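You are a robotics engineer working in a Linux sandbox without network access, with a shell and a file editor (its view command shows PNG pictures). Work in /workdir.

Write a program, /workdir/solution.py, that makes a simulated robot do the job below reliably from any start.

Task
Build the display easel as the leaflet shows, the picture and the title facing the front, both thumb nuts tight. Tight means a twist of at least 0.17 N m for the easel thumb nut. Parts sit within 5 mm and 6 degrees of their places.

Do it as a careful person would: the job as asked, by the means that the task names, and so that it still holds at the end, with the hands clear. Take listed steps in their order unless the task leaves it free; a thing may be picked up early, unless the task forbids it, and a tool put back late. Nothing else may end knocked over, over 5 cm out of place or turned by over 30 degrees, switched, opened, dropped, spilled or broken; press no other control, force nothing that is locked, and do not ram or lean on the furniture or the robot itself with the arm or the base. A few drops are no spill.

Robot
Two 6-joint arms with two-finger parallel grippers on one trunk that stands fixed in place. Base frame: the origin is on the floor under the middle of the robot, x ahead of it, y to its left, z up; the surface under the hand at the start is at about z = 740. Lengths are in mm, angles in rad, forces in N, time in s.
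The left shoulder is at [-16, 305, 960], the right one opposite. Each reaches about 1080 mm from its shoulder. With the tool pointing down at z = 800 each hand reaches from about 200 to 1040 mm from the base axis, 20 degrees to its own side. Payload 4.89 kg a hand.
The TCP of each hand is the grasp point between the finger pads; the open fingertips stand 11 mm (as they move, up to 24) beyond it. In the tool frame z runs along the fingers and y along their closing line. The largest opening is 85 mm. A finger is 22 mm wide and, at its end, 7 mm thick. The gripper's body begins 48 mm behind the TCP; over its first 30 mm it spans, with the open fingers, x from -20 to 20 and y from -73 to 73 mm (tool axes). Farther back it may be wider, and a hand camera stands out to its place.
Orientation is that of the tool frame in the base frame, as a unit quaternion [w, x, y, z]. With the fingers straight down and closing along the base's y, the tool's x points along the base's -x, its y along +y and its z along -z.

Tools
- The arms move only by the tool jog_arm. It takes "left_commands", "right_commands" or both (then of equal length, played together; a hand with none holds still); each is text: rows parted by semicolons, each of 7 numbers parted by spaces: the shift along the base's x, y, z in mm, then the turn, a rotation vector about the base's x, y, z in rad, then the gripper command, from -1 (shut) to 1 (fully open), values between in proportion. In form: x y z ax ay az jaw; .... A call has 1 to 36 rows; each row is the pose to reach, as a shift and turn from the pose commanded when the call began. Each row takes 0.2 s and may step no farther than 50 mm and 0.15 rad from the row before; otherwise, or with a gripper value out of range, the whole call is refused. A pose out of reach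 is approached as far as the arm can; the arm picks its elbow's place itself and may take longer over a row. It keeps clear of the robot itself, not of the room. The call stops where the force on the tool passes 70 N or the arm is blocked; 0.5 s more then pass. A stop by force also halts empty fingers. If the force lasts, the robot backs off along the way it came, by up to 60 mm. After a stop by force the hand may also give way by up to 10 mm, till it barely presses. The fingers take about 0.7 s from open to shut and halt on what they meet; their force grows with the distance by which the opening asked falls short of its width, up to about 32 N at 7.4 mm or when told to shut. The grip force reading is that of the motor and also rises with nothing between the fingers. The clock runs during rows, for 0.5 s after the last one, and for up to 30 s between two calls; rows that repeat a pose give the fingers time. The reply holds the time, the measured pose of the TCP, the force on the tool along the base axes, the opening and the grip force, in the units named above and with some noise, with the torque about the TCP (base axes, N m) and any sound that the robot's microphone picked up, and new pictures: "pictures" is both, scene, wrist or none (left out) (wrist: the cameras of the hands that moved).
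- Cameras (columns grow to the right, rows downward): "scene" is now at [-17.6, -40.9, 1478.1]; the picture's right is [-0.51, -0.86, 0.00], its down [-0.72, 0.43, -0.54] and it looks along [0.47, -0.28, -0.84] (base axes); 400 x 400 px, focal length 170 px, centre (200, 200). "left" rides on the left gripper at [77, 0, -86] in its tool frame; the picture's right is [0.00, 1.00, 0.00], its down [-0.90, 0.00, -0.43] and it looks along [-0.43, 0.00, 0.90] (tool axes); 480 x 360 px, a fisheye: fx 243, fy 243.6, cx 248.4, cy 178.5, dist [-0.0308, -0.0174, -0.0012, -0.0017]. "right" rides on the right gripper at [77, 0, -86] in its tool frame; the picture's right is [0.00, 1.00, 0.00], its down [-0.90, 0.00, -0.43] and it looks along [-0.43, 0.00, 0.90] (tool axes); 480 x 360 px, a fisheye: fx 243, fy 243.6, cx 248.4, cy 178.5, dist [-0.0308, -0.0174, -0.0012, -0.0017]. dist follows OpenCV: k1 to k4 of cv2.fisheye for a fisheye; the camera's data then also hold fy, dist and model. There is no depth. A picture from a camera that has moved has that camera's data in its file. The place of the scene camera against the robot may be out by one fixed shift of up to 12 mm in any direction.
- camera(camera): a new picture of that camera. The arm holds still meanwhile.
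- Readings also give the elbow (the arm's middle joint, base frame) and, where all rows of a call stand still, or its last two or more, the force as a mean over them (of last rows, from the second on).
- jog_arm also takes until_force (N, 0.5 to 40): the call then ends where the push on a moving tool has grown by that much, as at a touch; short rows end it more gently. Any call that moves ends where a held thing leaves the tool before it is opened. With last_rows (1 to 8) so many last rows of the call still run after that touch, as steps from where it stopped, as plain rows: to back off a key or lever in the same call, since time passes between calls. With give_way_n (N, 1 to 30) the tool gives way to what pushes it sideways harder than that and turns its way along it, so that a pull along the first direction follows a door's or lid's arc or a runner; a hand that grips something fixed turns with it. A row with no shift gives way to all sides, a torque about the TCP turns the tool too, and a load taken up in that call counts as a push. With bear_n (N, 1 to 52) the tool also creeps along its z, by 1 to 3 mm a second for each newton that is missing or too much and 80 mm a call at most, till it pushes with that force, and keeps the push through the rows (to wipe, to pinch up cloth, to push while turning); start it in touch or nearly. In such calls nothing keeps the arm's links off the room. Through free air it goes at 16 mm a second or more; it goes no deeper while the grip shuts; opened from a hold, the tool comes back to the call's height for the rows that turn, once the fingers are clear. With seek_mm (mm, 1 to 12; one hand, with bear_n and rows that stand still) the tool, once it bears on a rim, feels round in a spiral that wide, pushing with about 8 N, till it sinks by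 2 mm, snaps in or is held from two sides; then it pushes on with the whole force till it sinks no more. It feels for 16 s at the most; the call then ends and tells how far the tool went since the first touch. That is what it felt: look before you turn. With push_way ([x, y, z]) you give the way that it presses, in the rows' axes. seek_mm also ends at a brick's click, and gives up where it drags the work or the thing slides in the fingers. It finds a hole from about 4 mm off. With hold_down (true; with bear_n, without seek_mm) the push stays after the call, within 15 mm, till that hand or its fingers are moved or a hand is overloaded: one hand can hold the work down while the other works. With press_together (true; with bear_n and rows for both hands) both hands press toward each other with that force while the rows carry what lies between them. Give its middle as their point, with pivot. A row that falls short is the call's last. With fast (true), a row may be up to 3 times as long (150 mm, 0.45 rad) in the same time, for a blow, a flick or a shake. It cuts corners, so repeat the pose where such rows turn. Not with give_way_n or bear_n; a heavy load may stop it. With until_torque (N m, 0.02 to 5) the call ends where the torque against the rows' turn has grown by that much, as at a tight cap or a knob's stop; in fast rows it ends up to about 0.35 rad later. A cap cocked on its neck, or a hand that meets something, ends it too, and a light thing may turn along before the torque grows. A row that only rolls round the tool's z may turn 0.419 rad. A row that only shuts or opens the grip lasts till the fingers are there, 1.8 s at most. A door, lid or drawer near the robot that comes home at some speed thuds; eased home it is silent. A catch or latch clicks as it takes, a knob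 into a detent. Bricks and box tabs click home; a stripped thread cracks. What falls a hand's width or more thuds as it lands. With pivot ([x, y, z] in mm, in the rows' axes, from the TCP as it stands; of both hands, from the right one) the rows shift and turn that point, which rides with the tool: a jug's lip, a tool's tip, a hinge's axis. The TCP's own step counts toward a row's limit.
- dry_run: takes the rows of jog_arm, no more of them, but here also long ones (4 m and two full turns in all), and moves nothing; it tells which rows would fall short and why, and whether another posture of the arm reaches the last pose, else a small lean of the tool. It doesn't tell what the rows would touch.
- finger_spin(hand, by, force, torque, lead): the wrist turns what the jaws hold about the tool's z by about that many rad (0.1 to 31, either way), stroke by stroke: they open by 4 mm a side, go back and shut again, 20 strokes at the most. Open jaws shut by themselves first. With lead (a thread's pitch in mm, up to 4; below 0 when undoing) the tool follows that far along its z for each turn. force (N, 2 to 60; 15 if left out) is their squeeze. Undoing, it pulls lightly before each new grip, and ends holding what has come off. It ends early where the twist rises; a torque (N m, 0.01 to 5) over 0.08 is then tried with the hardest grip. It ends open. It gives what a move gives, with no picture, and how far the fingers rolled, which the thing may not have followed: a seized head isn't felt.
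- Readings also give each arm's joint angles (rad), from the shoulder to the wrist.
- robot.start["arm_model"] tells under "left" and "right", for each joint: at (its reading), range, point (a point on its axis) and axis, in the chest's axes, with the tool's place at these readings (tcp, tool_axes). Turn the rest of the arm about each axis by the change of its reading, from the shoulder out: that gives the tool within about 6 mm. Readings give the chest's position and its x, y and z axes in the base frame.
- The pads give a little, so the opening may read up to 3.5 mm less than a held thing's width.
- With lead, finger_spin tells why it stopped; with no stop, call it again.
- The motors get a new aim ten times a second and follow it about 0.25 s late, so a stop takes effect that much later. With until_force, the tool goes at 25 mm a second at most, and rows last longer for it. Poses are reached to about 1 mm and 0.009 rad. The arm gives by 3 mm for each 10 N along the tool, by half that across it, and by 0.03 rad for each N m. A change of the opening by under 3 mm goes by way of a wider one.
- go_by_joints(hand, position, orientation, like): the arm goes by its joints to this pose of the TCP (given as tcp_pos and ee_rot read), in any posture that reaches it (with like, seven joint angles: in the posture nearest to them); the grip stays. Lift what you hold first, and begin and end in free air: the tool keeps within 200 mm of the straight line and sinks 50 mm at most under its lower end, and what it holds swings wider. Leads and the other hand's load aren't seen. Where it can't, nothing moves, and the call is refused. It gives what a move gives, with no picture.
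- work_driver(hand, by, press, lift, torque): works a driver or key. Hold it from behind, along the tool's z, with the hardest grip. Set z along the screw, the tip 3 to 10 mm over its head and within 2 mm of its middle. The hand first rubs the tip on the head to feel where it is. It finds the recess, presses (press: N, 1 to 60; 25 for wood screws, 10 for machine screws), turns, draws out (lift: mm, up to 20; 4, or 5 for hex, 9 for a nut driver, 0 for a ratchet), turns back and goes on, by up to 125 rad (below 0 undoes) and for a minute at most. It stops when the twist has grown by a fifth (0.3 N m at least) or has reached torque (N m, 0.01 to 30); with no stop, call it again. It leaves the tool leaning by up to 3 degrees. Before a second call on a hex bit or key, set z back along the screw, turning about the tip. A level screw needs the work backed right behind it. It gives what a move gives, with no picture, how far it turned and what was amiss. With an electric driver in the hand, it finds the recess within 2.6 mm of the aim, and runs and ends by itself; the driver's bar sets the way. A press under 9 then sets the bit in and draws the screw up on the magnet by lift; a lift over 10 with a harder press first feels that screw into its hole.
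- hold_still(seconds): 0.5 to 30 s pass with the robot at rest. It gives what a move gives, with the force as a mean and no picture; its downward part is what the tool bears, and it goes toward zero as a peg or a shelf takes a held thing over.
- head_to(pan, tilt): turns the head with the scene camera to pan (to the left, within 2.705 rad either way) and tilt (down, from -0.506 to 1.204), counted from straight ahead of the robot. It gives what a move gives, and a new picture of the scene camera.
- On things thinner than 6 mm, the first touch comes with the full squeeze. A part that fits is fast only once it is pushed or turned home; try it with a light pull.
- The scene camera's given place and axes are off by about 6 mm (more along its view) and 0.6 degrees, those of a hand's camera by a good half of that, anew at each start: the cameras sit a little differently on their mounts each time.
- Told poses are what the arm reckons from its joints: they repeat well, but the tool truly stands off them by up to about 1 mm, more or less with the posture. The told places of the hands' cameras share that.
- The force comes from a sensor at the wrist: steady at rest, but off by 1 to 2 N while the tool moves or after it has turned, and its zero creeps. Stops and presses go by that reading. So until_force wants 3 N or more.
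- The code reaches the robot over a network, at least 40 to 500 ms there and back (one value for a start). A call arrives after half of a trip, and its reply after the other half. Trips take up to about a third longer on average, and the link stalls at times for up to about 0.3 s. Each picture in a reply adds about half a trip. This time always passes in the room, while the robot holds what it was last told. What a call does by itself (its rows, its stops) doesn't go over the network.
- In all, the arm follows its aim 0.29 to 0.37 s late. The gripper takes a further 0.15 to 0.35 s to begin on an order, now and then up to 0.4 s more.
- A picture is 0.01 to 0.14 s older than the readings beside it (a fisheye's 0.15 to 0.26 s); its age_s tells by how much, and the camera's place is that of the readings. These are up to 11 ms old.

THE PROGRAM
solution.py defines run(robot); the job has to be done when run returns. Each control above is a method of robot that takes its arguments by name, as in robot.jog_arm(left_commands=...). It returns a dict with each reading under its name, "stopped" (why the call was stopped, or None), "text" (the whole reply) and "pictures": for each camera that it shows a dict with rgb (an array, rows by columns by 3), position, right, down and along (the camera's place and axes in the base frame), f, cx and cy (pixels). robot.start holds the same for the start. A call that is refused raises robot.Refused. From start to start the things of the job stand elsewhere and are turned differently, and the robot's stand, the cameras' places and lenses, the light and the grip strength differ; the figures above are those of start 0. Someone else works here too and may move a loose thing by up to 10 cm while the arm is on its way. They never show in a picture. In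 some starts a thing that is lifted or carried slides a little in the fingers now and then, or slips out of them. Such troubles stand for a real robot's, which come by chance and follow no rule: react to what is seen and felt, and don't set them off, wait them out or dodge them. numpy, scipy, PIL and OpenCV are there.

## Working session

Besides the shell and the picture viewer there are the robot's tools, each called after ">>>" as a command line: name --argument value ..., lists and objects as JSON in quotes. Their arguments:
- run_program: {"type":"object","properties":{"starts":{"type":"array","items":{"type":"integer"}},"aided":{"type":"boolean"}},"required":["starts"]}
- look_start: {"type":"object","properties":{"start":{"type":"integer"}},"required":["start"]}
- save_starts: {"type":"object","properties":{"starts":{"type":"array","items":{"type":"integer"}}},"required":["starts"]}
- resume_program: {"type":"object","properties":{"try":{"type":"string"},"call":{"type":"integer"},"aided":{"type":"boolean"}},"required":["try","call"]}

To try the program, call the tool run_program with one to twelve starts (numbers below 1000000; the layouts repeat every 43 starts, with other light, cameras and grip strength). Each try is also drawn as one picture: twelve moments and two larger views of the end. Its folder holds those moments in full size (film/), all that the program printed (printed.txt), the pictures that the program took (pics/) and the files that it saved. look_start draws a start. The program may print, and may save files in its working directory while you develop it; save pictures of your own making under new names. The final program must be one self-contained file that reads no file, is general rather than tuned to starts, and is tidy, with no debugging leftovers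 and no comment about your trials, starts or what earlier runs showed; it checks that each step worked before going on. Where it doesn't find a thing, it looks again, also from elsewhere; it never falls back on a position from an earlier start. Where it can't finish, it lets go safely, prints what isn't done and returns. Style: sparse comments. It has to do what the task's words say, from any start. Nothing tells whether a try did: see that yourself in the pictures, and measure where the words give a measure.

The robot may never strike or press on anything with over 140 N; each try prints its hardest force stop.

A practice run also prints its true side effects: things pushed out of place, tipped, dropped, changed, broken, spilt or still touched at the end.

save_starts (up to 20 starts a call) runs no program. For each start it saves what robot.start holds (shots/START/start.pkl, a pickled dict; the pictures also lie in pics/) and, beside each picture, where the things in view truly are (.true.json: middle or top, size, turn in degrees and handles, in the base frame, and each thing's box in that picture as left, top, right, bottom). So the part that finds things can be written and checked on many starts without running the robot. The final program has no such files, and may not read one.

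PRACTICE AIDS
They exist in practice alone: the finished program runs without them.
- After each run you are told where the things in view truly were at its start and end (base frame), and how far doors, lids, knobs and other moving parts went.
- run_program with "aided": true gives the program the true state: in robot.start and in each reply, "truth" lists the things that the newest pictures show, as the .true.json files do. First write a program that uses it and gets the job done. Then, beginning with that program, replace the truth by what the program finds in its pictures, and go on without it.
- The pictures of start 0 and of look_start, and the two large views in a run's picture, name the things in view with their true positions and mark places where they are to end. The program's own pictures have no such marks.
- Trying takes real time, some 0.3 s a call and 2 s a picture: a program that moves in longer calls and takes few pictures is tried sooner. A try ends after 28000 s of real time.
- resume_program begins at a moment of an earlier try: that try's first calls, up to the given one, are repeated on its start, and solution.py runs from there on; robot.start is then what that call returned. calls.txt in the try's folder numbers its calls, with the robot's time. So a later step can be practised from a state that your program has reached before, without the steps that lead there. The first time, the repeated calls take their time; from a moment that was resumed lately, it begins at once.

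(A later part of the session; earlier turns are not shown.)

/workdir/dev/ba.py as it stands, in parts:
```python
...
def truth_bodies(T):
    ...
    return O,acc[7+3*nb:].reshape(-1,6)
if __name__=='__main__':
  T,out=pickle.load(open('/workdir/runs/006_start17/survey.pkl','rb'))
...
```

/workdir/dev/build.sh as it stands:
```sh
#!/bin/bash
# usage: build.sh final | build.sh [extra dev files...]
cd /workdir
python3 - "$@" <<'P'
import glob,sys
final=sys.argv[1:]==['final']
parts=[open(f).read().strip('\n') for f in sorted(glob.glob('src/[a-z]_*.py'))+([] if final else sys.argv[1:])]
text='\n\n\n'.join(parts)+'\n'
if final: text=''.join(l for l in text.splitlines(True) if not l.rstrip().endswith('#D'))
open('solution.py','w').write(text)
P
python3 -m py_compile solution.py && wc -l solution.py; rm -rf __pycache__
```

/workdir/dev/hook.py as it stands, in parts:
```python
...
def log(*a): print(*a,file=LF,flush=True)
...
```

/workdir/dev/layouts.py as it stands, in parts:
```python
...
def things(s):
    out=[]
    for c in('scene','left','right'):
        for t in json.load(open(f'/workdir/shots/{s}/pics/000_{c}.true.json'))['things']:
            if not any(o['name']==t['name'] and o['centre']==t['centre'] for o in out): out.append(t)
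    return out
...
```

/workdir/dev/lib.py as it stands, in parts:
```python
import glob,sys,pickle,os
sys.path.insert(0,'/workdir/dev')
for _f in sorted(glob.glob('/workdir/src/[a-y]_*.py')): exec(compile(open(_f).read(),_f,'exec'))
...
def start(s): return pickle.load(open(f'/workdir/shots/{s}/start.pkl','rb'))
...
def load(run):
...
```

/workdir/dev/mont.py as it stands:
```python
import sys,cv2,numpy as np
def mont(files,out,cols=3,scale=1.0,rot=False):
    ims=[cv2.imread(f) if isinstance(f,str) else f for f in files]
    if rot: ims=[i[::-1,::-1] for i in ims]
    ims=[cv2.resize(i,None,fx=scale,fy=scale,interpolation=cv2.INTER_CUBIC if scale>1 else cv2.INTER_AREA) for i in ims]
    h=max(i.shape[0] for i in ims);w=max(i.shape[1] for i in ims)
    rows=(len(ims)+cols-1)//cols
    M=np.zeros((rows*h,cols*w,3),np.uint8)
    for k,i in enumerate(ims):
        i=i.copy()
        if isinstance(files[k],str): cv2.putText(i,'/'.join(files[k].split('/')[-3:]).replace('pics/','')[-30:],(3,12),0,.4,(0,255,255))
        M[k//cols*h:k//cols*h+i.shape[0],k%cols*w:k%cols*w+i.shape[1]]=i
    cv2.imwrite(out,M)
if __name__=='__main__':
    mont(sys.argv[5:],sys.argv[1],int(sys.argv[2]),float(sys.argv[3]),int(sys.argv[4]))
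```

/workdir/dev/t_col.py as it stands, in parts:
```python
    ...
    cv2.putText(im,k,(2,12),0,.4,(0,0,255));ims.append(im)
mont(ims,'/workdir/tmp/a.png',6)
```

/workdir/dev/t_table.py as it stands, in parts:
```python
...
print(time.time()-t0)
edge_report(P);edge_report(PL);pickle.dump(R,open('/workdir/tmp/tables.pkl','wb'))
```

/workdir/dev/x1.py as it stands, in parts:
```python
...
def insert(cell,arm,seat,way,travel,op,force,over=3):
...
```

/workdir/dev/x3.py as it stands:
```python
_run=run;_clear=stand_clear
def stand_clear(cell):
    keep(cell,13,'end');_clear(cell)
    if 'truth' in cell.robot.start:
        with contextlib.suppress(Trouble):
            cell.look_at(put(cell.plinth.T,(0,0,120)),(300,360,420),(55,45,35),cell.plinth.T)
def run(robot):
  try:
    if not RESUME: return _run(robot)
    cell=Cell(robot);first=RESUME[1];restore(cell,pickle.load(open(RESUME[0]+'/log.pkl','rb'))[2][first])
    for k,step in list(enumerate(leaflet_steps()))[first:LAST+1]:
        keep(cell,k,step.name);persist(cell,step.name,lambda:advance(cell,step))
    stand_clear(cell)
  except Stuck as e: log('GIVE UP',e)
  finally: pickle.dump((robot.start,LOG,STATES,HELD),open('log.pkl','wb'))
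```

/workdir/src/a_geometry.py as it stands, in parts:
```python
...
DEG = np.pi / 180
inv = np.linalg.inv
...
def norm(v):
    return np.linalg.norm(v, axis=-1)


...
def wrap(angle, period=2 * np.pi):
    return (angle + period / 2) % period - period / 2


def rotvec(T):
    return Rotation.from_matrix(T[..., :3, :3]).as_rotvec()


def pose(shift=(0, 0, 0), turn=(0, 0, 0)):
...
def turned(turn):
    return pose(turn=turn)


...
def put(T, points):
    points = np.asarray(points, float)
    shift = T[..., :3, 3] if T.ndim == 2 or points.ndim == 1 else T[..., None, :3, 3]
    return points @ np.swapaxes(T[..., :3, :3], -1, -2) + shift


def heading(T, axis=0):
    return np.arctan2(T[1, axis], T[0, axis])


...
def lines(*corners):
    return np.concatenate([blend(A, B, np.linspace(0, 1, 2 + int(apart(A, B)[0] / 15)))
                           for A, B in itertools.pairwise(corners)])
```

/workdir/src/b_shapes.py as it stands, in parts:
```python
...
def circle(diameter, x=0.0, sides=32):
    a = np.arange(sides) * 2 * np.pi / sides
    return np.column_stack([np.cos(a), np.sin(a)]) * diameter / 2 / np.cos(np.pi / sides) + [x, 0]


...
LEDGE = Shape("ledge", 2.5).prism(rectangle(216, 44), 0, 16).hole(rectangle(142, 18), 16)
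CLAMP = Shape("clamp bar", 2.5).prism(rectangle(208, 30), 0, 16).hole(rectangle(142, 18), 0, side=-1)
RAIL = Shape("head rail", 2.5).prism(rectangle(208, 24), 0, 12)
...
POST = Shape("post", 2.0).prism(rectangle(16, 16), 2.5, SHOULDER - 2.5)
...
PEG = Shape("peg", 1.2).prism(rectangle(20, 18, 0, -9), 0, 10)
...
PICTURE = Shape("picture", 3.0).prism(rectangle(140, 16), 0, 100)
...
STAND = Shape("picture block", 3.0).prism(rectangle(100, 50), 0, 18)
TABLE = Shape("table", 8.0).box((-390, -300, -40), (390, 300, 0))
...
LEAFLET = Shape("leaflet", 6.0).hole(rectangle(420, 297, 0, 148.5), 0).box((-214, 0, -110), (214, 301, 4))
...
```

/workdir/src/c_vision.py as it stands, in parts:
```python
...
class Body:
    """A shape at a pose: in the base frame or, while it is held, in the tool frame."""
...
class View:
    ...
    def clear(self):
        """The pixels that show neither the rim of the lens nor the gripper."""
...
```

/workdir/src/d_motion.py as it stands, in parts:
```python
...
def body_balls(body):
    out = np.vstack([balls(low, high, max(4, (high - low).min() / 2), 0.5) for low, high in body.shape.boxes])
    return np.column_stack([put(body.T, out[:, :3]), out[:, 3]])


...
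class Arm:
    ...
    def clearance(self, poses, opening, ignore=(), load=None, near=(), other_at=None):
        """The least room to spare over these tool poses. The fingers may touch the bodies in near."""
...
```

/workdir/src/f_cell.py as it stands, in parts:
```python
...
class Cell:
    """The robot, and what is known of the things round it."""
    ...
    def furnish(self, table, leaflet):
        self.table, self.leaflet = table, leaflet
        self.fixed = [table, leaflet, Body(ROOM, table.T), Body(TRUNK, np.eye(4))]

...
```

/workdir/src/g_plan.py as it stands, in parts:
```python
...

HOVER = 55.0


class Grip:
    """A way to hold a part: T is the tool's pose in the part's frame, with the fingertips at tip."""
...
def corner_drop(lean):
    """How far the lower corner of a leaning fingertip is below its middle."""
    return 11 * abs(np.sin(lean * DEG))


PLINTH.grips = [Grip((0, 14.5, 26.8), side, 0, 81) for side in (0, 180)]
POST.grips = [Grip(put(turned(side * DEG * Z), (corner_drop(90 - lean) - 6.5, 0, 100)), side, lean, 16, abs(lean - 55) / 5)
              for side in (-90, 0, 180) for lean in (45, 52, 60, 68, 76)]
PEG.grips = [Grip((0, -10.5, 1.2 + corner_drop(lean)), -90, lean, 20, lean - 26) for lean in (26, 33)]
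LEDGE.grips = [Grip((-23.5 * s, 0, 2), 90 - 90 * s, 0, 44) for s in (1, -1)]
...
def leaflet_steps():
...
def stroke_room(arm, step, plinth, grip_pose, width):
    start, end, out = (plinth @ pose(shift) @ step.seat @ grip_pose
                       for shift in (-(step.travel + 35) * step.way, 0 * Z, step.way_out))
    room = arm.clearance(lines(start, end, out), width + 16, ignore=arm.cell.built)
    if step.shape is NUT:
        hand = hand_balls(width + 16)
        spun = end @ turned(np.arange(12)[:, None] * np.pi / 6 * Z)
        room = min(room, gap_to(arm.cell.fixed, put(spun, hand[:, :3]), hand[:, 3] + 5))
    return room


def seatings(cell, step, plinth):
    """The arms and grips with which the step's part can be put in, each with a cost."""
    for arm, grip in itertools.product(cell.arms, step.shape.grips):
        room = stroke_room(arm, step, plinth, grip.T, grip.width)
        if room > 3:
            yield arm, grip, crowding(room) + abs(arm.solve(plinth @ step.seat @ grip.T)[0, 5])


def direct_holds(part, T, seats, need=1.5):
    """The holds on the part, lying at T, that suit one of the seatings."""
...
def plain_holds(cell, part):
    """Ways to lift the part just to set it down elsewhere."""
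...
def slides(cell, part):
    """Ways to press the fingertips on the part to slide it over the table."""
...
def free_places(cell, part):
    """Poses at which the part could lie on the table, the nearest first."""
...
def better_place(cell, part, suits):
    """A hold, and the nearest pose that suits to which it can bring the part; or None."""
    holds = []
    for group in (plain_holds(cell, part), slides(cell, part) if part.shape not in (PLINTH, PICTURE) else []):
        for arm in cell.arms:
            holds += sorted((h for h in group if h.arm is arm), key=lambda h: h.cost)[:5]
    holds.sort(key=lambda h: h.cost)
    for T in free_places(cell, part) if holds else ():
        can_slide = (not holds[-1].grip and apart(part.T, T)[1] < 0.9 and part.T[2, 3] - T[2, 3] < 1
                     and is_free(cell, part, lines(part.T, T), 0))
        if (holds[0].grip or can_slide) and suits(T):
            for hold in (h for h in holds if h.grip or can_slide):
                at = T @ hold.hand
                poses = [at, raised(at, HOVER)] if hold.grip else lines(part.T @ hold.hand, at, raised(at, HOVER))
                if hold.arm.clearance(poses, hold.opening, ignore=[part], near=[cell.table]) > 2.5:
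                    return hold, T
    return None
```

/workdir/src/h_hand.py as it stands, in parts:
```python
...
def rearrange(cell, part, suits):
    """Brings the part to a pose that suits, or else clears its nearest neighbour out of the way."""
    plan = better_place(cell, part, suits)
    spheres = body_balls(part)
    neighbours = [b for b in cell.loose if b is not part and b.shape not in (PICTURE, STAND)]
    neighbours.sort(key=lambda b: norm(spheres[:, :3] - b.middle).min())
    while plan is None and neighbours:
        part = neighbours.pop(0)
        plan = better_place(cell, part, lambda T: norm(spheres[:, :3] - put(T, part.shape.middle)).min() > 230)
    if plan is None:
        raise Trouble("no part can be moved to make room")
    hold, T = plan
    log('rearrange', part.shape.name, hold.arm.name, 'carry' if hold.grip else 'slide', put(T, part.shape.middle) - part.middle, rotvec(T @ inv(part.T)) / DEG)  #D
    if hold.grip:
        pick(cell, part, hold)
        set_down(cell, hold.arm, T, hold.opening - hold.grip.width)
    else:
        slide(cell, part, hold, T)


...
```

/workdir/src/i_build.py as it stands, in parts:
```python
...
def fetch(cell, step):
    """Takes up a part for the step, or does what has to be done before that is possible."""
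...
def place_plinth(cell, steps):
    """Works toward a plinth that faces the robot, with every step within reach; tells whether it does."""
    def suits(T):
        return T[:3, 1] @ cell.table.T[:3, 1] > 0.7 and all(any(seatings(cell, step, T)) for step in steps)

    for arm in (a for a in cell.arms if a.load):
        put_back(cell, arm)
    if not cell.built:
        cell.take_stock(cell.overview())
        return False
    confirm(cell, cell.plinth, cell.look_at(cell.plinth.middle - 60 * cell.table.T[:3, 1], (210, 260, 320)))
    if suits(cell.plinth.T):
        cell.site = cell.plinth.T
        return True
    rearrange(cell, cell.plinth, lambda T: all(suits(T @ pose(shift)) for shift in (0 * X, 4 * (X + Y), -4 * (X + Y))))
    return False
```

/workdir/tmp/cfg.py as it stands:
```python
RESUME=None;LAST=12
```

```bash
cd /workdir && cat > dev/sub.py <<'E'
def sub(f,a,b):
    import glob
    f=glob.glob(f'/workdir/src/{f}_*.py')[0] if len(f)==1 else f
    s=open(f).read();assert s.count(a)==1,(f,a,s.count(a));open(f,'w').write(s.replace(a,b))
E
python3 - <<'E'
import sys;sys.path.insert(0,'dev')
from sub import sub
sub('g','''    room = arm.clearance(lines(start, end, out), width + 16, ignore=arm.cell.built)''','''    room = arm.clearance(lines(start, end, out), width + 16, ignore=arm.cell.built[:1 if step.shape is POST else None])''')
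sub('g','''POST.grips = [Grip(put(turned(side * DEG * Z), (corner_drop(90 - lean) - 6.5, 0, 100)), side, lean, 16, abs(lean - 55) / 5)
              for side''','''POST.grips = [Grip(put(turned(side * DEG * Z), (corner_drop(90 - lean) - 6.5, 0, 100)), side, lean, 16,
                   abs(lean - 55) / 5 + SPARE * (side != -90))
              for side''')
sub('g','HOVER = 55.0\n','HOVER = 55.0\nSPARE = 50.0  # the cost of a grip that only serves a part which has rolled over\n')
sub('i','''        return T[:3, 1] @ cell.table.T[:3, 1] > 0.7 and all(any(seatings(cell, step, T)) for step in steps)''','''        return T[:3, 1] @ cell.table.T[:3, 1] > 0.7 and all(
            any(grip.cost < SPARE for _, grip, _ in seatings(cell, step, T)) for step in steps)''')
E
cat > dev/fake.py <<'E'
import lib
from lib import *
from layouts import things
from ba import truth_bodies
R=pickle.load(open('/workdir/tmp/tables.pkl','rb'))
class Fake:
    class Refused(Exception): pass
    def __init__(s,k): s.start=start(k)
def cell_for(k):
    c=Cell(Fake(k));c.furnish(Body(TABLE,R[k][0]),Body(LEAFLET,R[k][1]));c.loose=truth_bodies(things(k))
    c.plinth=c.loose.pop(0);c.built=[c.plinth]
    return c
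if __name__=='__main__':
  import time;t=time.time();o=[];H={}
  def moved(c,p,h,T):
    d=c.table.T[:3,:3].T@(put(T,p.shape.middle)-p.middle);o.append(f"{p.shape.name[-5:]}:{'c' if h.grip else 's'}{h.arm.name[0]}{d[0]:.0f},{d[1]:.0f},{rotvec(T@inv(p.T))[2]/DEG:.0f}");p.T=T
  lib.pick=lambda c,p,h:H.update(p=p,h=h)
  lib.set_down=lambda c,a,T,pl:moved(c,H.pop('p'),H['h'],T)
  lib.slide=moved;lib.confirm=Cell.look_at=lambda *a:None
  for k in eval(sys.argv[1]):
    c=cell_for(k);o.clear();t1=time.time();arms=''
    try:
      assert any(place_plinth(c,leaflet_steps()) for _ in range(5))
      for st in leaflet_steps():
        if any(b.shape is st.shape for b in c.loose):
          for _ in range(5):
            fetch(c,st)
            if 'p' in H: c.loose.remove(H.pop('p'));arms+=H['h'].arm.name[0];break
          else: o.append('LOOP')
        c.built.append(Body(st.shape,c.plinth.T@st.seat))
    except (Trouble,AssertionError) as e: o.append('FAIL %s %d'%(e,len(c.built)))
    print('%2d %.0fs l%d'%(k,time.time()-t1,arms.count('l')),*(o if len(sys.argv)>2 or len(o)>4 else [x for x in o if x[:4] in('lint','FAIL','LOOP')]+[len(o)]),end=' | ',flush=True)
E
export OMP_NUM_THREADS=1 OPENBLAS_NUM_THREADS=1; cd dev; (timeout 570 python3 fake.py 'range(0,43,2)' > ../tmp/f0 2>&1 &) ; timeout 560 python3 fake.py 'range(1,43,2)' > ../tmp/f1 2>&1; sleep 10; cat ../tmp/f0; echo; cat ../tmp/f1
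```

```text
 0 5s l6 peg:cr-0,-0,-80 peg:cr-0,0,80 ledge:sl75,25,0  rail:sr-50,0,-0 block:cl0,0,-20 |  2 8s l1 2 |  4 7s l5 linth:cl0,0,-140 post:sr25,-100,0 peg:cr-0,0,-160  rail:cr-50,-0,-0 b nut:cr-0,25,0 |  6 5s l4 2 |  8 4s l7 2 | 10 6s l3 2 | 12 9s l0 post:cr25,0,0 peg:cr0,-0,20 peg:cl-0,-0,20 p bar:cr-25,-0,0  rail:sr-50,-0,0 asher:cl-0,50,-0 b nut:cr-0,25,0 | 14 3s l2 2 | 16 11s l7 linth:cl-0,25,20 post:cr25,-25,-0 peg:cr0,0,40 p bar:cr-25,-0,0  rail:sr-75,-50,40 asher:cr0,25,-0 | 18 4s l2 1 | 20 5s l3 2 | 22 6s l3 linth:cl0,0,-140 post:sr25,-0,-20 peg:cl0,0,20 p bar:cr-25,0,-0  rail:sr-100,-0,-0 | 24 3s l0 1 | 26 5s l1 4 | 28 20s l5 3 | 30 8s l5 3 | 32 8s l2 linth:cl-0,-0,160 4 | 34 4s l2 2 | 36 6s l11 2 | 38 25s l4 asher:cr-25,0,-0 asher:cr0,0,-0 asher:cr0,0,-0 asher:cr0,0,-0 asher:cr0,0,-0 LOOP asher:cr25,-0,-0 | 40 5s l1 2 | 42 5s l0 2 | 
 1 8s l4 3 |  3 4s l0 linth:cr-0,-0,140 3 |  5 6s l3 2 |  7 7s l7 2 |  9 12s l7 post:sr0,-0,-40 peg:cr-0,-0,-40 p bar:cl-50,-0,0  rail:sr-100,-50,40 b nut:cr-25,-25,-0 | 11 6s l2 1 | 13 3s l0 linth:cr0,0,160 2 | 15 5s l5 2 | 17 14s l5 3 | 19 23s l4 linth:cr0,-0,-140 4 | 21 4s l0 linth:cr0,0,-140 3 | 23 6s l3 2 | 25 5s l2 3 | 27 25s l8 peg:cr0,0,-40 b nut:cr-25,-0,-0 b nut:cl0,0,-0 b nut:cl0,0,-0 b nut:cl0,0,-0 b nut:cl0,0,-0 LOOP  rail:sr-25,-150,-20 | 29 4s l1 2 | 31 32s l4 3 | 33 6s l6 2 | 35 5s l1 1 | 37 5s l1 2 | 39 11s l4 linth:cr0,0,-20 peg:cr-0,-0,60  rail:sr-75,-50,0 asher:sr225,0,-0 b nut:cl0,25,-0 | 41 22s l3 3 | 
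```

```bash
cd /workdir/dev && cat > ../tmp/v.py <<'E'
import sys;sys.path.insert(0,'/workdir/dev')
from fake import *
print([int(wrap(heading(inv(c.table.T)@c.plinth.T))/DEG) for c in map(cell_for,range(43))])
ims=[]
for k,sh in((27,CLAMP),(38,RAIL)):
    c=cell_for(k);p=[b for b in c.loose if b.shape is sh][0]
    im=np.full((480,520,3),255,np.uint8);Ti=inv(c.table.T)
    def px(P): P=put(Ti,P);return np.round(np.column_stack([P[:,0]/2+260,150-P[:,1]/2])).astype(np.int32)
    for b in [c.table,c.leaflet,c.fixed[3]]+c.loose+c.built: cv2.polylines(im,[cv2.convexHull(px(put(b.T,b.shape.corners)))],True,(0,0,255) if b is p else (0,0,0))
    for a in c.arms: cv2.circle(im,tuple(int(x) for x in px(a.base[None])[0]),5,(255,0,0))
    ims.append(im);c.loose=[b for b in c.loose if b.shape not in (POST,PEG,LEDGE,PICTURE) and (b.shape is not CLAMP or sh is CLAMP)]
    print(k,put(Ti,p.middle),heading(Ti@p.T)/DEG,p.middle,len(plain_holds(c,p)),[(h.arm.name[0],round(h.cost)) for h in slides(c,p)])
mont(ims,'/workdir/tmp/a.png',2)
E
python3 ../tmp/v.py
```

```text
[-1, 5, 10, -167, 166, 4, 0, 3, 7, 1, 6, 13, 8, -178, -5, -20, 0, 5, 9, 175, -15, 160, -179, -2, 14, 5, 7, -8, 0, 13, 0, 0, -179, -17, -3, -1, -10, -1, 2, 2, 2, 5, -16]
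27 [257.89  54.03   8.  ] 88.99838973399342 [895.  30. 748.] 12 [('l', 30), ('l', 41), ('l', 30), ('l', 41)]
38 [ 354.4  -112.08    6.  ] 76.96582427110121 [ 439. -659.  746.] 0 [('r', 41), ('r', 41), ('r', 41)]
```

View /workdir/tmp/a.png

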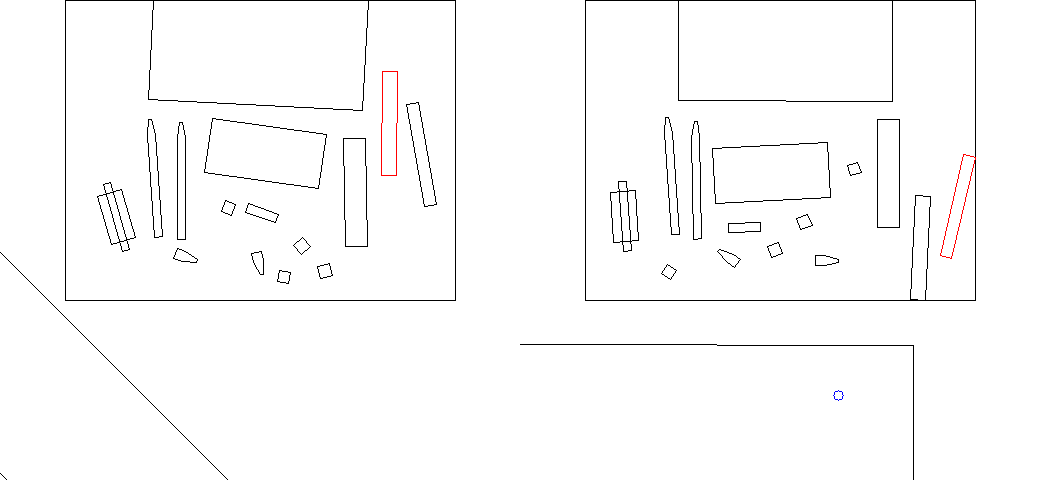

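```bash
cd /workdir && python3 - <<'E'
import sys;sys.path.insert(0,'dev')
from sub import sub
sub('g','lines(part.T, T), 0))','lines(part.T, T), -4))')
sub('h','''    """Brings the part to a pose that suits, or else clears its nearest neighbour out of the way."""
    plan = better_place(cell, part, suits)
    spheres = body_balls(part)
    neighbours = [b for b in cell.loose if b is not part and b.shape not in (PICTURE, STAND)]
    neighbours.sort(key=lambda b: norm(spheres[:, :3] - b.middle).min())
    while plan is None and neighbours:
        part = neighbours.pop(0)
        plan = better_place(cell, part, lambda T: norm(spheres[:, :3] - put(T, part.shape.middle)).min() > 230)
''','''    """Brings the part to a pose that suits, or else clears another part out of the way to one."""
    def distance(shape, T):
        return norm(needed[:, None, :3] - body_balls(Body(shape, T))[:, :3]).min()

    plan = better_place(cell, part, suits)
    if plan is None:
        everything = cell.loose
        others = [b for b in everything if b is not part and b.shape not in (PICTURE, STAND)]
        cell.loose = [b for b in everything if b not in others]
        wish = better_place(cell, part, suits)
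        cell.loose = everything
        needed = np.vstack([body_balls(part), body_balls(Body(part.shape, wish[1] if wish else part.T))])
        for part in sorted(others, key=lambda b: distance(b.shape, b.T)):
            if distance(part.shape, part.T) < 100:
                plan = better_place(cell, part, lambda T: distance(part.shape, T) > 110)
                if plan:
                    break
''')
sub('i','''    def suits(T):
        return T[:3, 1] @ cell.table.T[:3, 1] > 0.7 and all(''','''    def suits(T, skew):
        return T[:3, 1] @ cell.table.T[:3, 1] > np.cos(skew * DEG) and all(''')
sub('i','if suits(cell.plinth.T):','if suits(cell.plinth.T, 28):')
sub('i','''lambda T: all(suits(T @ pose(shift)) for shift in (0 * X, 4 * (X + Y), -4 * (X + Y))))''','''lambda T: all(suits(T @ pose(shift), 22) for shift in (3 * (X + Y), -3 * (X + Y))))''')
E
export OMP_NUM_THREADS=1 OPENBLAS_NUM_THREADS=1; cd dev; (timeout 570 python3 fake.py '[27,3,4,13,16,19]' 1 > ../tmp/f0 2>&1 &) ; timeout 560 python3 fake.py '[38,21,22,32,39,31]' 1 > ../tmp/f1 2>&1; sleep 30; cat ../tmp/f0; echo; cat ../tmp/f1
```

```text
27 5s l3 peg:cr0,0,-40 FAIL no part can be moved to make room 7 |  3 4s l0 linth:cr-0,0,160 post:cr25,-0,-20  rail:sr-50,-50,0 |  4 7s l3 linth:cl-0,-0,-160 post:sr25,-75,0  rail:cr-50,-0,-0 b nut:cr-0,25,0 | 13 3s l0 linth:cr0,0,160  rail:sr-50,-25,0 | 16 11s l7 linth:cl-0,25,20 post:cr25,-25,-0 peg:cr0,0,40 p bar:cr-25,-0,0  rail:sr-75,-50,40 asher:cr0,25,-0 | 19 7s l2 linth:cl0,0,-160 p bar:sr-50,-0,-0  rail:sr-125,-0,-0 | 
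38 4s l4  rail:sr-50,-50,0 | 21 4s l0 linth:cr0,0,-140 p bar:cr-25,-0,0  rail:sr-75,-0,-0 | 22 6s l5 linth:cl0,0,160 post:sr25,-0,-20 peg:cl0,0,20 p bar:cr-25,0,-0  rail:sr-100,-0,-0 | 32 7s l2 linth:cl-0,-0,160 peg:cr0,0,100 p bar:sr-75,-25,-40  rail:sr-125,-50,0 | 39 12s l4 linth:cr0,0,-20 peg:cr-0,-0,60  rail:sr-75,-50,0 asher:sr225,0,-0 b nut:cl0,25,-0 | 31 32s l4 p bar:cl-50,-0,0  rail:sr-100,-75,20 asher:cl125,-50,0 | 
```

```bash
cd /workdir/dev && cat > ../tmp/v.py <<'E'
import sys;sys.path.insert(0,'/workdir/dev')
from fake import *
c=cell_for(27);S=leaflet_steps();p=[b for b in c.loose if b.shape is CLAMP][0]
c.loose=[b for b in c.loose if b.shape not in (POST,PEG,LEDGE,PICTURE)]
for st in S[:6]: c.built.append(Body(st.shape,c.plinth.T@st.seat))
seats=list(seatings(c,S[6],c.plinth.T));print([(a.name,round(k)) for a,g,k in seats])
print([(h.arm.name[0],round(h.cost),h.grip.T[0,3].round()) for h in plain_holds(c,p)])
c.loose=[p];Ti=inv(c.table.T);n=0
for i,T in enumerate(free_places(c,p)):
    if any(direct_holds(p,T,seats,9)):
        print(i,put(Ti,T[:3,3])[:2],round(heading(Ti@T)/DEG),end=';');n+=1
        if n>5: break
print(i)
E
python3 ../tmp/v.py
```

```text
[('right', 2), ('right', 2), ('left', 2), ('left', 1)]
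[]
26 [232.89   4.03] 89;45 [232.89   4.03] 69;62 [232.89 -20.97] 89;72 [207.89   4.03] 69;74 [232.89   4.03] 49;88 [232.89 -20.97] 69;88
```

```bash
cd /workdir && python3 - <<'E'
import sys;sys.path.insert(0,'dev')
from sub import sub
sub('g','((0, 45, -45) if length > 150 else (0,)) for side','((0, 45, -45, 80, -80) if length > 150 else (0,)) for side')
sub('g','''    for arm, side, lean in itertools.product(cell.arms, sides, (18, -18, 30, -30, 42, -42)):''','''    spots = (0, 55, -55) if length > 200 else (0,)
    for arm, x, side, lean in itertools.product(cell.arms, spots, sides, (18, -18, 30, -30, 42, -42)):''')
sub('g','Grip(height * Z - corner,','Grip(x * X + height * Z - corner,')
sub('g','25 + abs(lean) / 4 + 2','25 + abs(lean) / 4 + abs(x) / 5 + 2')
E
export OMP_NUM_THREADS=1 OPENBLAS_NUM_THREADS=1; cd dev; timeout 570 python3 fake.py '[27,31,41]' 1; cd ..;dev/build.sh dev/hook.py tmp/cfg.py dev/x3.py
```

```text
27 7s l8 peg:cr0,0,-40 p bar:sr-25,-50,-0  rail:sr-25,-150,-0 | 31 29s l4 p bar:cl-50,-0,0  rail:sr-100,-50,-0 asher:cl125,-50,0 | 41 23s l3 p bar:cl-25,-0,0  rail:sr-100,-75,-0 asher:cl-75,-0,-0 | 1847 solution.py
```

>>> run_program --starts '[3,8]' --aided true

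```text
start 3: the program ran to its end; ended at 684 s after 273 calls; force stops 0; side effects: none; picture: runs/018_start3/film.png
truly, at the start (base frame, mm): weighted easel plinth middle [647.0, -428.0, 755.0], turned 102.0 degrees; easel post middle [604.0, -235.0, 748.0], turned -89.0 degrees; tusk peg middle [459.0, -318.0, 745.0], turned -48.0 degrees; thick washer middle [515.0, -149.0, 743.0], turned 13.0 degrees; easel post middle [589.0, -195.0, 748.0], turned -90.0 degrees; tusk peg middle [402.0, -433.0, 745.0], turned 131.0 degrees; thick washer middle [533.0, -330.0, 743.0], turned -73.0 degrees; wide picture ledge middle [560.0, -604.0, 748.0], turned 4.0 degrees; display picture middle [649.0, -139.0, 796.0], turned 7.0 degrees; clamp bar middle [591.0, -677.0, 748.0], turned 3.0 degrees; head rail middle [561.0, -750.0, 746.0], turned 8.0 degrees; sloped title block middle [537.0, -411.0, 750.0], turned -81.0 degrees; easel thumb nut middle [475.0, -431.0, 747.0], turned 54.0 degrees; easel thumb nut middle [504.0, -515.0, 747.0], turned 120.0 degrees; grooved picture block middle [649.0, -139.0, 749.0], turned 7.0 degrees
truly, at the end (base frame, mm): weighted easel plinth middle [651.0, -429.0, 755.0], turned -98.0 degrees; easel post middle [648.0, -517.0, 864.0], turned -98.0 degrees; tusk peg middle [642.0, -516.0, 797.0], turned -98.0 degrees; thick washer middle [515.0, -149.0, 743.0], turned 13.0 degrees; easel post middle [673.0, -343.0, 864.0], turned -98.0 degrees; tusk peg middle [668.0, -342.0, 797.0], turned -98.0 degrees; thick washer middle [533.0, -330.0, 743.0], turned -73.0 degrees; wide picture ledge middle [565.0, -606.0, 748.0], turned 2.0 degrees; display picture middle [649.0, -139.0, 796.0], turned 7.0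 degrees; clamp bar middle [591.0, -677.0, 748.0], turned 3.0 degrees; head rail middle [561.0, -750.0, 746.0], turned 8.0 degrees; sloped title block middle [537.0, -411.0, 750.0], turned -81.0 degrees; easel thumb nut middle [475.0, -431.0, 747.0], turned 54.0 degrees; easel thumb nut middle [504.0, -515.0, 747.0], turned 120.0 degrees; easel leaflet middle [845.0, -414.0, 873.0], turned -90.0 degrees; grooved picture block middle [649.0, -139.0, 749.0], turned 7.0 degrees
right post: the fingers met something on the way to the post
right post: the post is not as it was
ledge: the ledge slipped out of the fingers
ledge: the ledge does not go home
ledge: the ledge has slid too far in the fingers
ledge: the ledge has slid too far in the fingers
ledge: the ledge does not go home
ledge: the ledge does not go home
ledge: the ledge does not go home
ledge: the ledge has slid too far in the fingers
ledge: the ledge does not go home
ledge: the ledge has slid too far in the fingers
Stopped: the ledge could not be put in its place. Not done: ledge, picture, clamp bar, head rail, right washer, left washer, right thumb nut, left thumb nut, title block.

start 8: the program ran to its end; ended at 1012 s after 369 calls; force stops 0; side effects: none; picture: runs/018_start8/film.png
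truly, at the start (base frame, mm): weighted easel plinth middle [689.0, 149.0, 755.0], turned -37.0 degrees; easel post middle [511.0, 238.0, 748.0], turned -42.0 degrees; tusk peg middle [524.0, 73.0, 745.0], turned -38.0 degrees; thick washer middle [655.0, -43.0, 743.0], turned -81.0 degrees; easel post middle [491.0, 272.0, 748.0], turned -45.0 degrees; tusk peg middle [411.0, 90.0, 745.0], turned -126.0 degrees; thick washer middle [659.0, -156.0, 743.0], turned -90.0 degrees; wide picture ledge middle [769.0, -6.0, 748.0], turned 44.0 degrees; display picture middle [440.0, 352.0, 796.0], turned 69.0 degrees; clamp bar middle [824.0, -41.0, 748.0], turned 40.0 degrees; head rail middle [883.0, -113.0, 746.0], turned 51.0 degrees; sloped title block middle [540.0, 150.0, 750.0], turned -65.0 degrees; easel thumb nut middle [555.0, -66.0, 747.0], turned 54.0 degrees; easel thumb nut middle [617.0, 34.0, 747.0], turned 3.0 degrees; easel leaflet middle [809.0, 304.0, 873.0], turned -47.0 degrees; grooved picture block middle [440.0, 352.0, 749.0], turned 69.0 degrees
truly, at the end (base frame, mm): weighted easel plinth middle [701.0, 160.0, 755.0], turned -30.0 degrees; easel post middle [782.0, 124.0, 864.0], turned -30.0 degrees; tusk peg middle [779.0, 119.0, 797.0], turned -29.0 degrees; thick washer middle [655.0, -43.0, 743.0], turned -81.0 degrees; easel post middle [630.0, 213.0, 864.0], turned -30.0 degrees; tusk peg middle [628.0, 209.0, 797.0], turned -30.0 degrees; thick washer middle [659.0, -156.0, 743.0], turned -90.0 degrees; wide picture ledge middle [753.0, -22.0, 748.0], turned 41.0 degrees; display picture middle [440.0, 352.0, 796.0], turned 69.0 degrees; clamp bar middle [824.0, -41.0, 748.0], turned 40.0 degrees; head rail middle [883.0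, -113.0, 746.0], turned 51.0 degrees; sloped title block middle [540.0, 150.0, 750.0], turned -65.0 degrees; easel thumb nut middle [555.0, -66.0, 747.0], turned 54.0 degrees; easel thumb nut middle [617.0, 34.0, 747.0], turned 3.0 degrees; easel leaflet middle [811.0, 306.0, 873.0], turned -46.0 degrees
right peg: the plinth is not where it was
right peg: the right peg does not go home
left peg: no part can be moved to make room
left peg: no part can be moved to make room
left peg: no part can be moved to make room
ledge: the ledge does not go home
ledge: the ledge has slid too far in the fingers
ledge: the ledge has slid too far in the fingers
ledge: the ledge does not go home
ledge: the ledge has slid too far in the fingers
ledge: the ledge has slid too far in the fingers
ledge: the ledge does not go home
ledge: the ledge has slid too far in the fingers
ledge: the ledge does not go home
ledge: the ledge has slid too far in the fingers
Stopped: the ledge could not be put in its place. Not done: ledge, picture, clamp bar, head rail, right washer, left washer, right thumb nut, left thumb nut, title block.
```

```bash
cd /workdir; cat > dev/lg <<'E'
#!/bin/bash
# compact log view: lg run start [sed-range]
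sed -n "${3:-1,\$}p" /workdir/runs/$(printf %03d $1)_start$2/log.txt | sed -E 's/\[ +/[/g; s/ +\]/]/g; s/  +/ /g; s/-0\.([] ])/0\1/g; s/([0-9])\.([] ])/\1\2/g; s/([[ -])0\./\1./g; s/ y-?0 t0//; s/-0\.0/0/g; s/ F \[.*M \[[^]]*\]//' | cut -c1-170
E
chmod +x dev/lg; dev/lg 18 3 1,92 | grep -v -e '^ shut'
```

```text
stock (15, 'MISS', [], 'FALSE', [])
stock (15, 'MISS', [], 'FALSE', [])
confirm #7 plinth [0 .5 -.1] .98 335 q .83 .62 true[.6 .7 .8]
rearrange plinth right carry [0 0 0] [0 0 160]
confirm #8 plinth [-.2 .1 -.1] .99 325 q .90 .68 true[.5 .5 .8]
 inhand #12 [.2 -.2 .2] -.1 q0.88 s166 | [.2 0] -.3 q0.88 true[.3 -.2 1.1]
 inhand #14 [0 0 0] -.0 q0.89 s166 | [0 -.1] -.1 q0.89 true[-.8 0 .8]
 down #16 r [662 -430.6 778.5] w 81.2 stopped in row 12 (right hand): touch
confirm #19 plinth [.5 -.6 -.1] .89 297 q .81 .57 true[-.9 -.4 .8]
== 0 right post call 19 t 67.1
confirm #21 post [-.3 .1 .1] 1.00 161 q .93 .77 true[-.9 -.5 -.7] y0 t90
TROUBLE the fingers met something on the way to the post #25
confirm #26 post [-3 2.1 0] .38 163 q .36 .33 true[-39 -.5 -12.2] y-1 t90
TROUBLE the post is not as it was #26
rearrange post right carry [-.2 150 0] [0 0 0]
confirm #27 post [.3 -.4 0] .92 138 q .84 .71 true[-.6 0 -1.7] y0 t90
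 inhand #32 [0 -.1 .1] .0 q0.72 s63 SLID [0 3.4] -6.2 q0.88 true[-.8 6.8 -1.6] y0 t90
 inhand #33 [.4 -.1 0] -.0 q0.67 s64 SLID [1.2 -.5] -3.3 q0.83 true[.3 4.6 -.4] y-0 t91
 down #35 r [434.7 -69 767.8] w 15.9
confirm #38 post [.1 -.7 .1] 1.00 170 q .94 .79 true[-.8 .1 -.3] y-0 t90
 inhand #43 [-.4 -.2 0] -.0 q0.94 s121 | [-.3 -.1] -.2 q0.93 true[-.1 0 -.7] y-0 t90
 inhand #45 [0 0 .1] .0 q0.82 s122 | [-.5 1.4] -.7 q0.85 true[.2 -.5 -.1] y0 t1
 plinth [-.1 .1 0] .08 .97 152 true[-.8 -.5 .8]
 inhand #46 [0 0 0] .0 q0.80 s122 | [-.5 1.2] -.5 q0.83 true[0 -.5 -.7] y0 t1
 plinth [0 -.1 .1] .11 .95 332 true[-.9 -.4 .7]
 inhand #50 [-.2 0 .1] -.0 q0.58 s122 | [0 .8] -1.9 q0.64 true[-.4 -.1 -.8]
 dab [0 0] miss [.4 -.2 .2] short -.1 [-.1 -.1 -.2] 15.9 False true[-.3 -.9 -1]
 seen #52 [-.1 .1 -.1] [-.1 0 0] .87 169 true[-.3 -.9 -1]
== 1 left post call 52 t 151.1
rearrange post right carry [0 -25 0] [0 0 -20]
confirm #53 post [.1 .3 .2] .98 164 q .90 .73 true[-.1 -.4 -.6] y0 t90
 inhand #58 [-.3 -.2 0] .0 q0.82 s92 | [-.5 .6] .4 q0.82 true[-.4 -1 -1.8] y0 t90
 inhand #59 [0 0 -.1] .0 q0.84 s90 | [0 -.3] -.7 q0.83 true[-.2 -.2 -1.2] y-0 t90
 down #61 r [533.7 -199 764.8] w 15.9 stopped in row 12 (right hand): touch
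confirm #64 post [0 1.3 .1] 1.00 162 q .95 .80 true[.1 -.5 -.5] y-0 t90
 inhand #68 [.2 -.2 -.3] .0 q0.92 s117 | [.7 -1.9] -.4 q0.95 true[-.6 -.1 -.1] y-0 t90
 inhand #69 [0 0 -.1] .0 q0.80 s117 | [-.3 -.1] .3 q0.81 true[-.1 -.2 .2]
 plinth [0 .3 0] .01 .99 163 true[-1 -.7 .8]
 inhand #70 [-.1 0 0] .0 q0.80 s117 | [.1 .4] -1.0 q0.83 true[-.4 -.8 -.1]
 plinth [0 .3 0] .01 .97 356 true[-1 -.8 .9]
 inhand #72 [0 0 0] .0 q0.61 s117 | [.3 .2] -.8 q0.61 true[-.6 -.8 -.8]
 dab [0 0] miss [.2 -.1 .3] short -.1 [-.3 -.1 -.1] 15.9 False true[-.2 -1 -.9]
 seen #74 [-.1 0 .2] [-.1 -.1 0] .87 162 true[-.2 -1 -.9]
== 2 right peg call 74 t 208.7
confirm #75 peg [.7 .4 0] .84 69 q .75 true[-1 -.9 .2]
 inhand #81 [-.3 -.1 -.1] .0 q0.70 s48 | [-1.9 2.1] .9 q0.79 true[-.6 -.5 .5] y0 t1
 inhand #82 [0 0 0] .0 q0.68 s49 | [-1.8 2.8] 1.0 q0.76 true[-.6 -1.2 .4] y0 t2
 plinth [-.1 .2 0] .10 .67 286 true[-.8 -.6 .8]
 guide [.1 0] .87 66 true[-.3 -1.1 -1]
 inhand #83 [0 -.1 0] -.0 q0.66 s49 | [-2.7 4] 1.2 q0.75 true[-.3 -1.4 .7] y0 t2
 plinth [-.1 0 0] .13 .69 585 true[-.8 -.4 .8]
 guide [0 0] .88 126 true[-.3 -1 -.9]
 inhand #86 [0 0 .1] -.1 q0.83 s22 | [-6.1 9] 4.3 q0.89 true[0 -1 0] y0 t2
 dab [0 0] miss [0 .4 -.4] short -1.1 [0 1.1 -.2] 20.0 False true[0 .1 -.2] y0 t2
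 seen #88 [-.2 -.1 -1.1] [1.2 -.3 .5] .84 39 true[.2 -.9 -.2] y0 t3
== 3 left peg call 88 t 241.3
confirm #90 peg [-.1 1.1 -.1] .69 69 q .68 true[-.4 -.1 .2]
 inhand #94 [-.1 -.3 .1] .1 q0.47 s49 | [-5.1 8.4] -3.4 q0.65 true[-.4 -.4 -.2] y-1 t1
 inhand #96 [-.2 -.1 0] .1 q0.73 s48 | [-3.7 5.2] .3 q0.83 true[.1 -.7 -.1] y-1 t1
 plinth [0 .8 0] .04 .64 284 true[-.9 -1.2 .8]
 guide [-.4 0] .86 64 true[.2 -1.5 -1]
 inhand #97 [-.1 0 .1] .0 q0.73 s47 | [-2.9 4.2] .4 q0.78 true[-.7 -1 .3] y-1 t1
 plinth [0 .6 .1] .06 .64 582 true[-.9 -1 .7]
 guide [-.4 0] .88 122 true[.2 -1.2 -1]
 inhand #100 [0 0 0] -.0 q0.87 s23 | [-2.9 4.3] .8 q0.94 true[0 -1.1 0] y-1 t0
 dab [0 0] miss [-.3 .2 -.1] short -.7 [-.5 .8 -.3] 20.0 False true[-.5 -.4 -.3] y-1 t0
 seen #102 [-.4 .1 -1.3] [1.6 -.1 0] .94 40 true[-.4 -1.3 -.3] y0 t3
== 4 ledge call 102 t 277.7
confirm #103 ledge [-.4 .6 .4] .98 329 q .86 true[.1 .5 .3]
 STOP #109 r [582.6 -603.6 799.4] w .0 stopped in row 8 (right hand): the held thing left the tool; the commanded pose is now the measured one
TROUBLE the ledge slipped out of the fingers #110
fallen [559.8 -605.7 748] [0 0 1] true[.2 .7 0]
confirm #112 ledge [-.4 .4 0] .97 329 q .88 true[.5 .3 -.1]
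 inhand #116 [-.2 -.1 .2] .0 q0.81 s251 | [-.2 .3] .0 q0.81 true[-.4 0 .2]
 inhand #117 [0 0 .1] .0 q0.84 s251 | [0 .1] .0 q0.85 true[-.1 -.5 0]
 plinth [-.1 -1.1 0] .01 1.00 50 true[-.9 .7 .8]
 inhand #118 [0 0 0] .0 q0.84 s251 | [0 0] .0 q0.84 true[.2 -.1 .8]
 plinth [-.1 -1.1 0] .01 .99 51 true[0 1.8 3.8] y0 t4
 inhand #120 [0 0 0] .0 q0.85 s247 | [0 0] .0 q0.85 true[-.1 .1 .1]
 dab [0 0] miss [.1 -.2 .1] short 155.4 [.1 -1.2 155] 44.1 True true[0 -1.1 155.1]
 inhand #126 [0 0 0] .0 q0.84 s247 | [0 0] .1 q0.84 true[-.6 -.5 -.2]
 dab [0 1.3] miss [0 0 .4] short 155.7 [.3 1.3 155.3] 44.1 True true[-.3 .9 155.1]
 inhand #129 [0 0 0] .0 q0.84 s247 | [0 0] .0 q0.84 true[.5 .3 -.1]
```

```bash
cd /workdir && ls -l --time-style=full-iso runs/018_start*/log.* | awk '{print $7,$9}'; dev/lg 18 8 '1,/== 4/' | grep -v -e '^ shut' -e '^ inhand.*|' | sed -n '1,3p;/== 2/,$p' | head -60
```

```text
00:28:05.317590676 runs/018_start3/log.pkl
00:27:53.701590186 runs/018_start3/log.txt
00:34:03.937605802 runs/018_start8/log.pkl
00:33:48.859150460 runs/018_start8/log.txt
stock (15, 'MISS', [], 'FALSE', [])
stock (15, 'MISS', [], 'FALSE', [])
confirm #8 plinth [-.2 .1 -.1] .92 310 q .80 .56 true[-.6 -.1 .8]
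== 2 right peg call 34 t 115.9
confirm #35 peg [-1.5 .6 -.1] .77 69 q .71 true[-.1 .9 .1]
 inhand #40 [-.5 -.2 -.2] .2 q0.49 s48 SLID [-5.9 7.1] .6 q0.76 true[-.6 -7.2 4.9] y-1 t0
 usable? 9.3 .6 [9.5 19.1]
 plinth [-.3 .8 0] -.08 .65 282 true[-.3 -.9 .7]
 guide [.3 0] .85 61 true[-.9 -.5 -1]
 usable? 9.2 .5 [9.5 18.8]
 plinth [-.3 .8 .1] -.05 .64 577 true[-.3 -.9 .7]
 guide [.2 0] .87 114 true[-.8 -.6 -1.1]
 usable? 9.1 .4 [9.5 18.5]
 dab [0 0] miss [.4 -.1 .1] short 19.1 [.8 -19.1 -.1] 20.1 True true[.4 -25.6 4.7] y0 t2
 dab [0 1.3] miss [-.3 -.3 -.4] short 18.0 [-.1 -18 1.1] 20.1 True true[-.2 -24.8 5.7] y-1 t1
 dab [0 -1.3] miss [-.2 .4 -.2] short 16.4 [-.4 -16.3 -.9] 20.1 True true[-.8 -24 3.7] y-1 t2
 dab [1.1 .7] miss [0 .3 .2] short 15.2 [1.5 -15.2 1.3] 20.1 True true[.8 -22.8 5.7] y-1 t2
 dab [-1.1 -.7] miss [-.3 -.8 .6] short 15.1 [-1.3 -15.1 .3] 20.1 True true[-2 -22.4 4.7] y-1 t1
 dab [1.1 -.6] miss [.1 .2 .3] short 13.1 [1.1 -13.1 -.3] 20.1 True true[.4 -20.6 4.7] y0 t1
 dab [-1.1 .7] miss [0 -.1 .1] short 12.6 [-1.2 -12.5 1.4] 20.1 True true[-1.6 -19.6 5.7] y-1 t1
 dab [1.1 2] miss [-.2 0 .3] short 11.3 [.9 -11.2 2.6] 20.1 True true[-.1 -18.4 7.7] y0 t1
 dab [-1.2 -2] miss [-.4 .3 -.2] short 10.4 [-1.3 -10.4 -2.6] 20.1 True true[-2.1 -17.4 1.7] y0 t1
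 dab [2.3 0] miss [-.1 -.2 .2] short 7.2 [2.3 -7.1 .2] 20.1 True true[1.9 -14.4 4.7] y0 t1
 dab [-2.3 0] miss [-.1 .3 .3] short 5.7 [-2.6 -5.7 .8] 20.1 True true[-3.5 -12.2 5.7]
 inhand #89 [.1 0 0] -.0 q0.69 s36 SLID [-2.9 3.5] 3.0 q0.97 true[-.6 -11.1 7.1] y0 t1
 dab [1.1 -2] miss [.5 -.4 -.1] short 1.0 [1.6 -.9 -4.8] 20.1 True true[.9 -11.4 2.7] y0 t1
 seen #91 [-1.3 -.1 -.3] [.2 0 -.9] .27 36 true[.9 -16.4 -22.3] y1 t0
 plinth [1.3 -.2 0] -.07 .35 448 true[1.4 9 .8] y5 t0
 seen #93 [-.4 0 -.1] [0 0 0] .06 68 true[1.1 -16.4 -22.3] y1 t0
fallen [745 188.6 745] [0 0 1] true[81.2 60.2 30] y85 t0
confirm #95 peg [.8 1.1 0] .80 67 q .67 true[-.1 -.9 .2]
 plinth [1.1 1.4 0] -.01 .27 290 true[1.6 7.3 .8] y5 t0
TROUBLE the plinth is not where it was #101
site .89 517 true[.2 -.5 .7] y1 t0
 plinth [-.3 1.3 .1] .12 .62 284 true[.4 -1.7 .6] y1 t0
 guide [.2 0] .89 60 true[-.2 -2.1 -1.1] y1 t0
 plinth [-.2 1.3 .1] .27 .63 581 true[.4 -1.7 .5]
 guide [.3 0] .91 114 true[-.3 -2.4 -1.2]
 dab [0 0] miss [-.2 -.5 .3] short 26.8 [.4 -26.7 -.4] 20.1 True true[-.1 -27.7 -2.5] y-1 t5
 dab [0 1.3] miss [-.1 .6 .3] short 25.5 [.1 -25.5 1.6] 20.1 True true[.2 -26.3 -.5] y0 t5
 dab [0 -1.3] miss [-.5 .1 -.3] short 25.8 [.2 -25.7 -.9] 20.1 True true[-.6 -26.8 -4.5] y-1 t9
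 dab [1.1 .7] miss [-.4 -.3 -.3] short 24.6 [1.1 -24.6 .6] 20.1 True true[1.1 -25.8 -3.5] y0 t9
 dab [-1.1 -.7] miss [-.4 0 .1] short 24.1 [-1.3 -24.1 -.4] 20.1 True true[-1.7 -25.1 -4.5] y-1 t9
 dab [1.1 -.6] miss [.1 .1 -.6] short 23.9 [1 -23.8 -1] 20.1 True true[.5 -24.9 -4.5] y0 t9
 dab [-1.1 .7] miss [-.2 .2 .4] short 22.5 [-1 -22.5 .8] 20.1 True true[-1.4 -23.8 -3.5] y-1 t9
 dab [1.1 2] miss [-.2 .3 .1] short 21.8 [1.3 -21.8 1.7] 20.1 True true[1.7 -23 -2.5] y-1 t9
 dab [-1.2 -2] miss [.4 -.3 -.3] short 21.5 [-.9 -21.4 -2.4] 20.1 True true[-1.1 -22.4 -6.5] y0 t9
 dab [2.3 0] miss [.6 0 .2] short 20.6 [2 -20.6 -.3] 20.1 True true[2 -21.6 -4.5] y0 t9
 dab [-2.3 0] miss [.2 .1 -.1] short 18.9 [-1.8 -18.9 .5] 20.1 True true[-2.2 -20.7 -5.5] y0 t14
 dab [1.1 -2] miss [-.4 0 -.5] short 18.2 [1.2 -18.1 -1.7] 20.1 True true[.9 -19.9 -7.5] y0 t14
 inhand #155 [0 0 0] -.0 q0.40 s44 SLID [-4.2 7.1] 15.4 q0.82 true[.1 -5.9 1.7] y0 t14
 dab [-1.2 2] miss [-.3 -.4 .3] short 15.7 [-1.1 -14.7 -5.2] 20.1 True true[-1 -18.8 -3.5] y0 t14
TROUBLE the right peg does not go home #157
 down #160 r [501.5 44.3 767.5] w 20.1
confirm #164 peg [-3.9 -4.9 0] .87 70 q .72 true[.2 -1.1 .2] y-1 t0
 plinth [2.6 5.7 0] .08 .47 288 true[-1.2 -.7 .7] y4 t0
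 guide [-1 0] .77 57 true[-1.1 7.1 -.1] y4 t2
 plinth [2.7 5.7 .1] .08 .45 587 true[-1.3 -.7 .6] y4 t0
 guide [-1 0] .74 109 true[-1.1 7.1 -.1] y4 t2
 dab [0 0] miss [.1 .2 0] short -1.9 [-.4 2 0] 20.1 False true[-1 .6 -.4]
```

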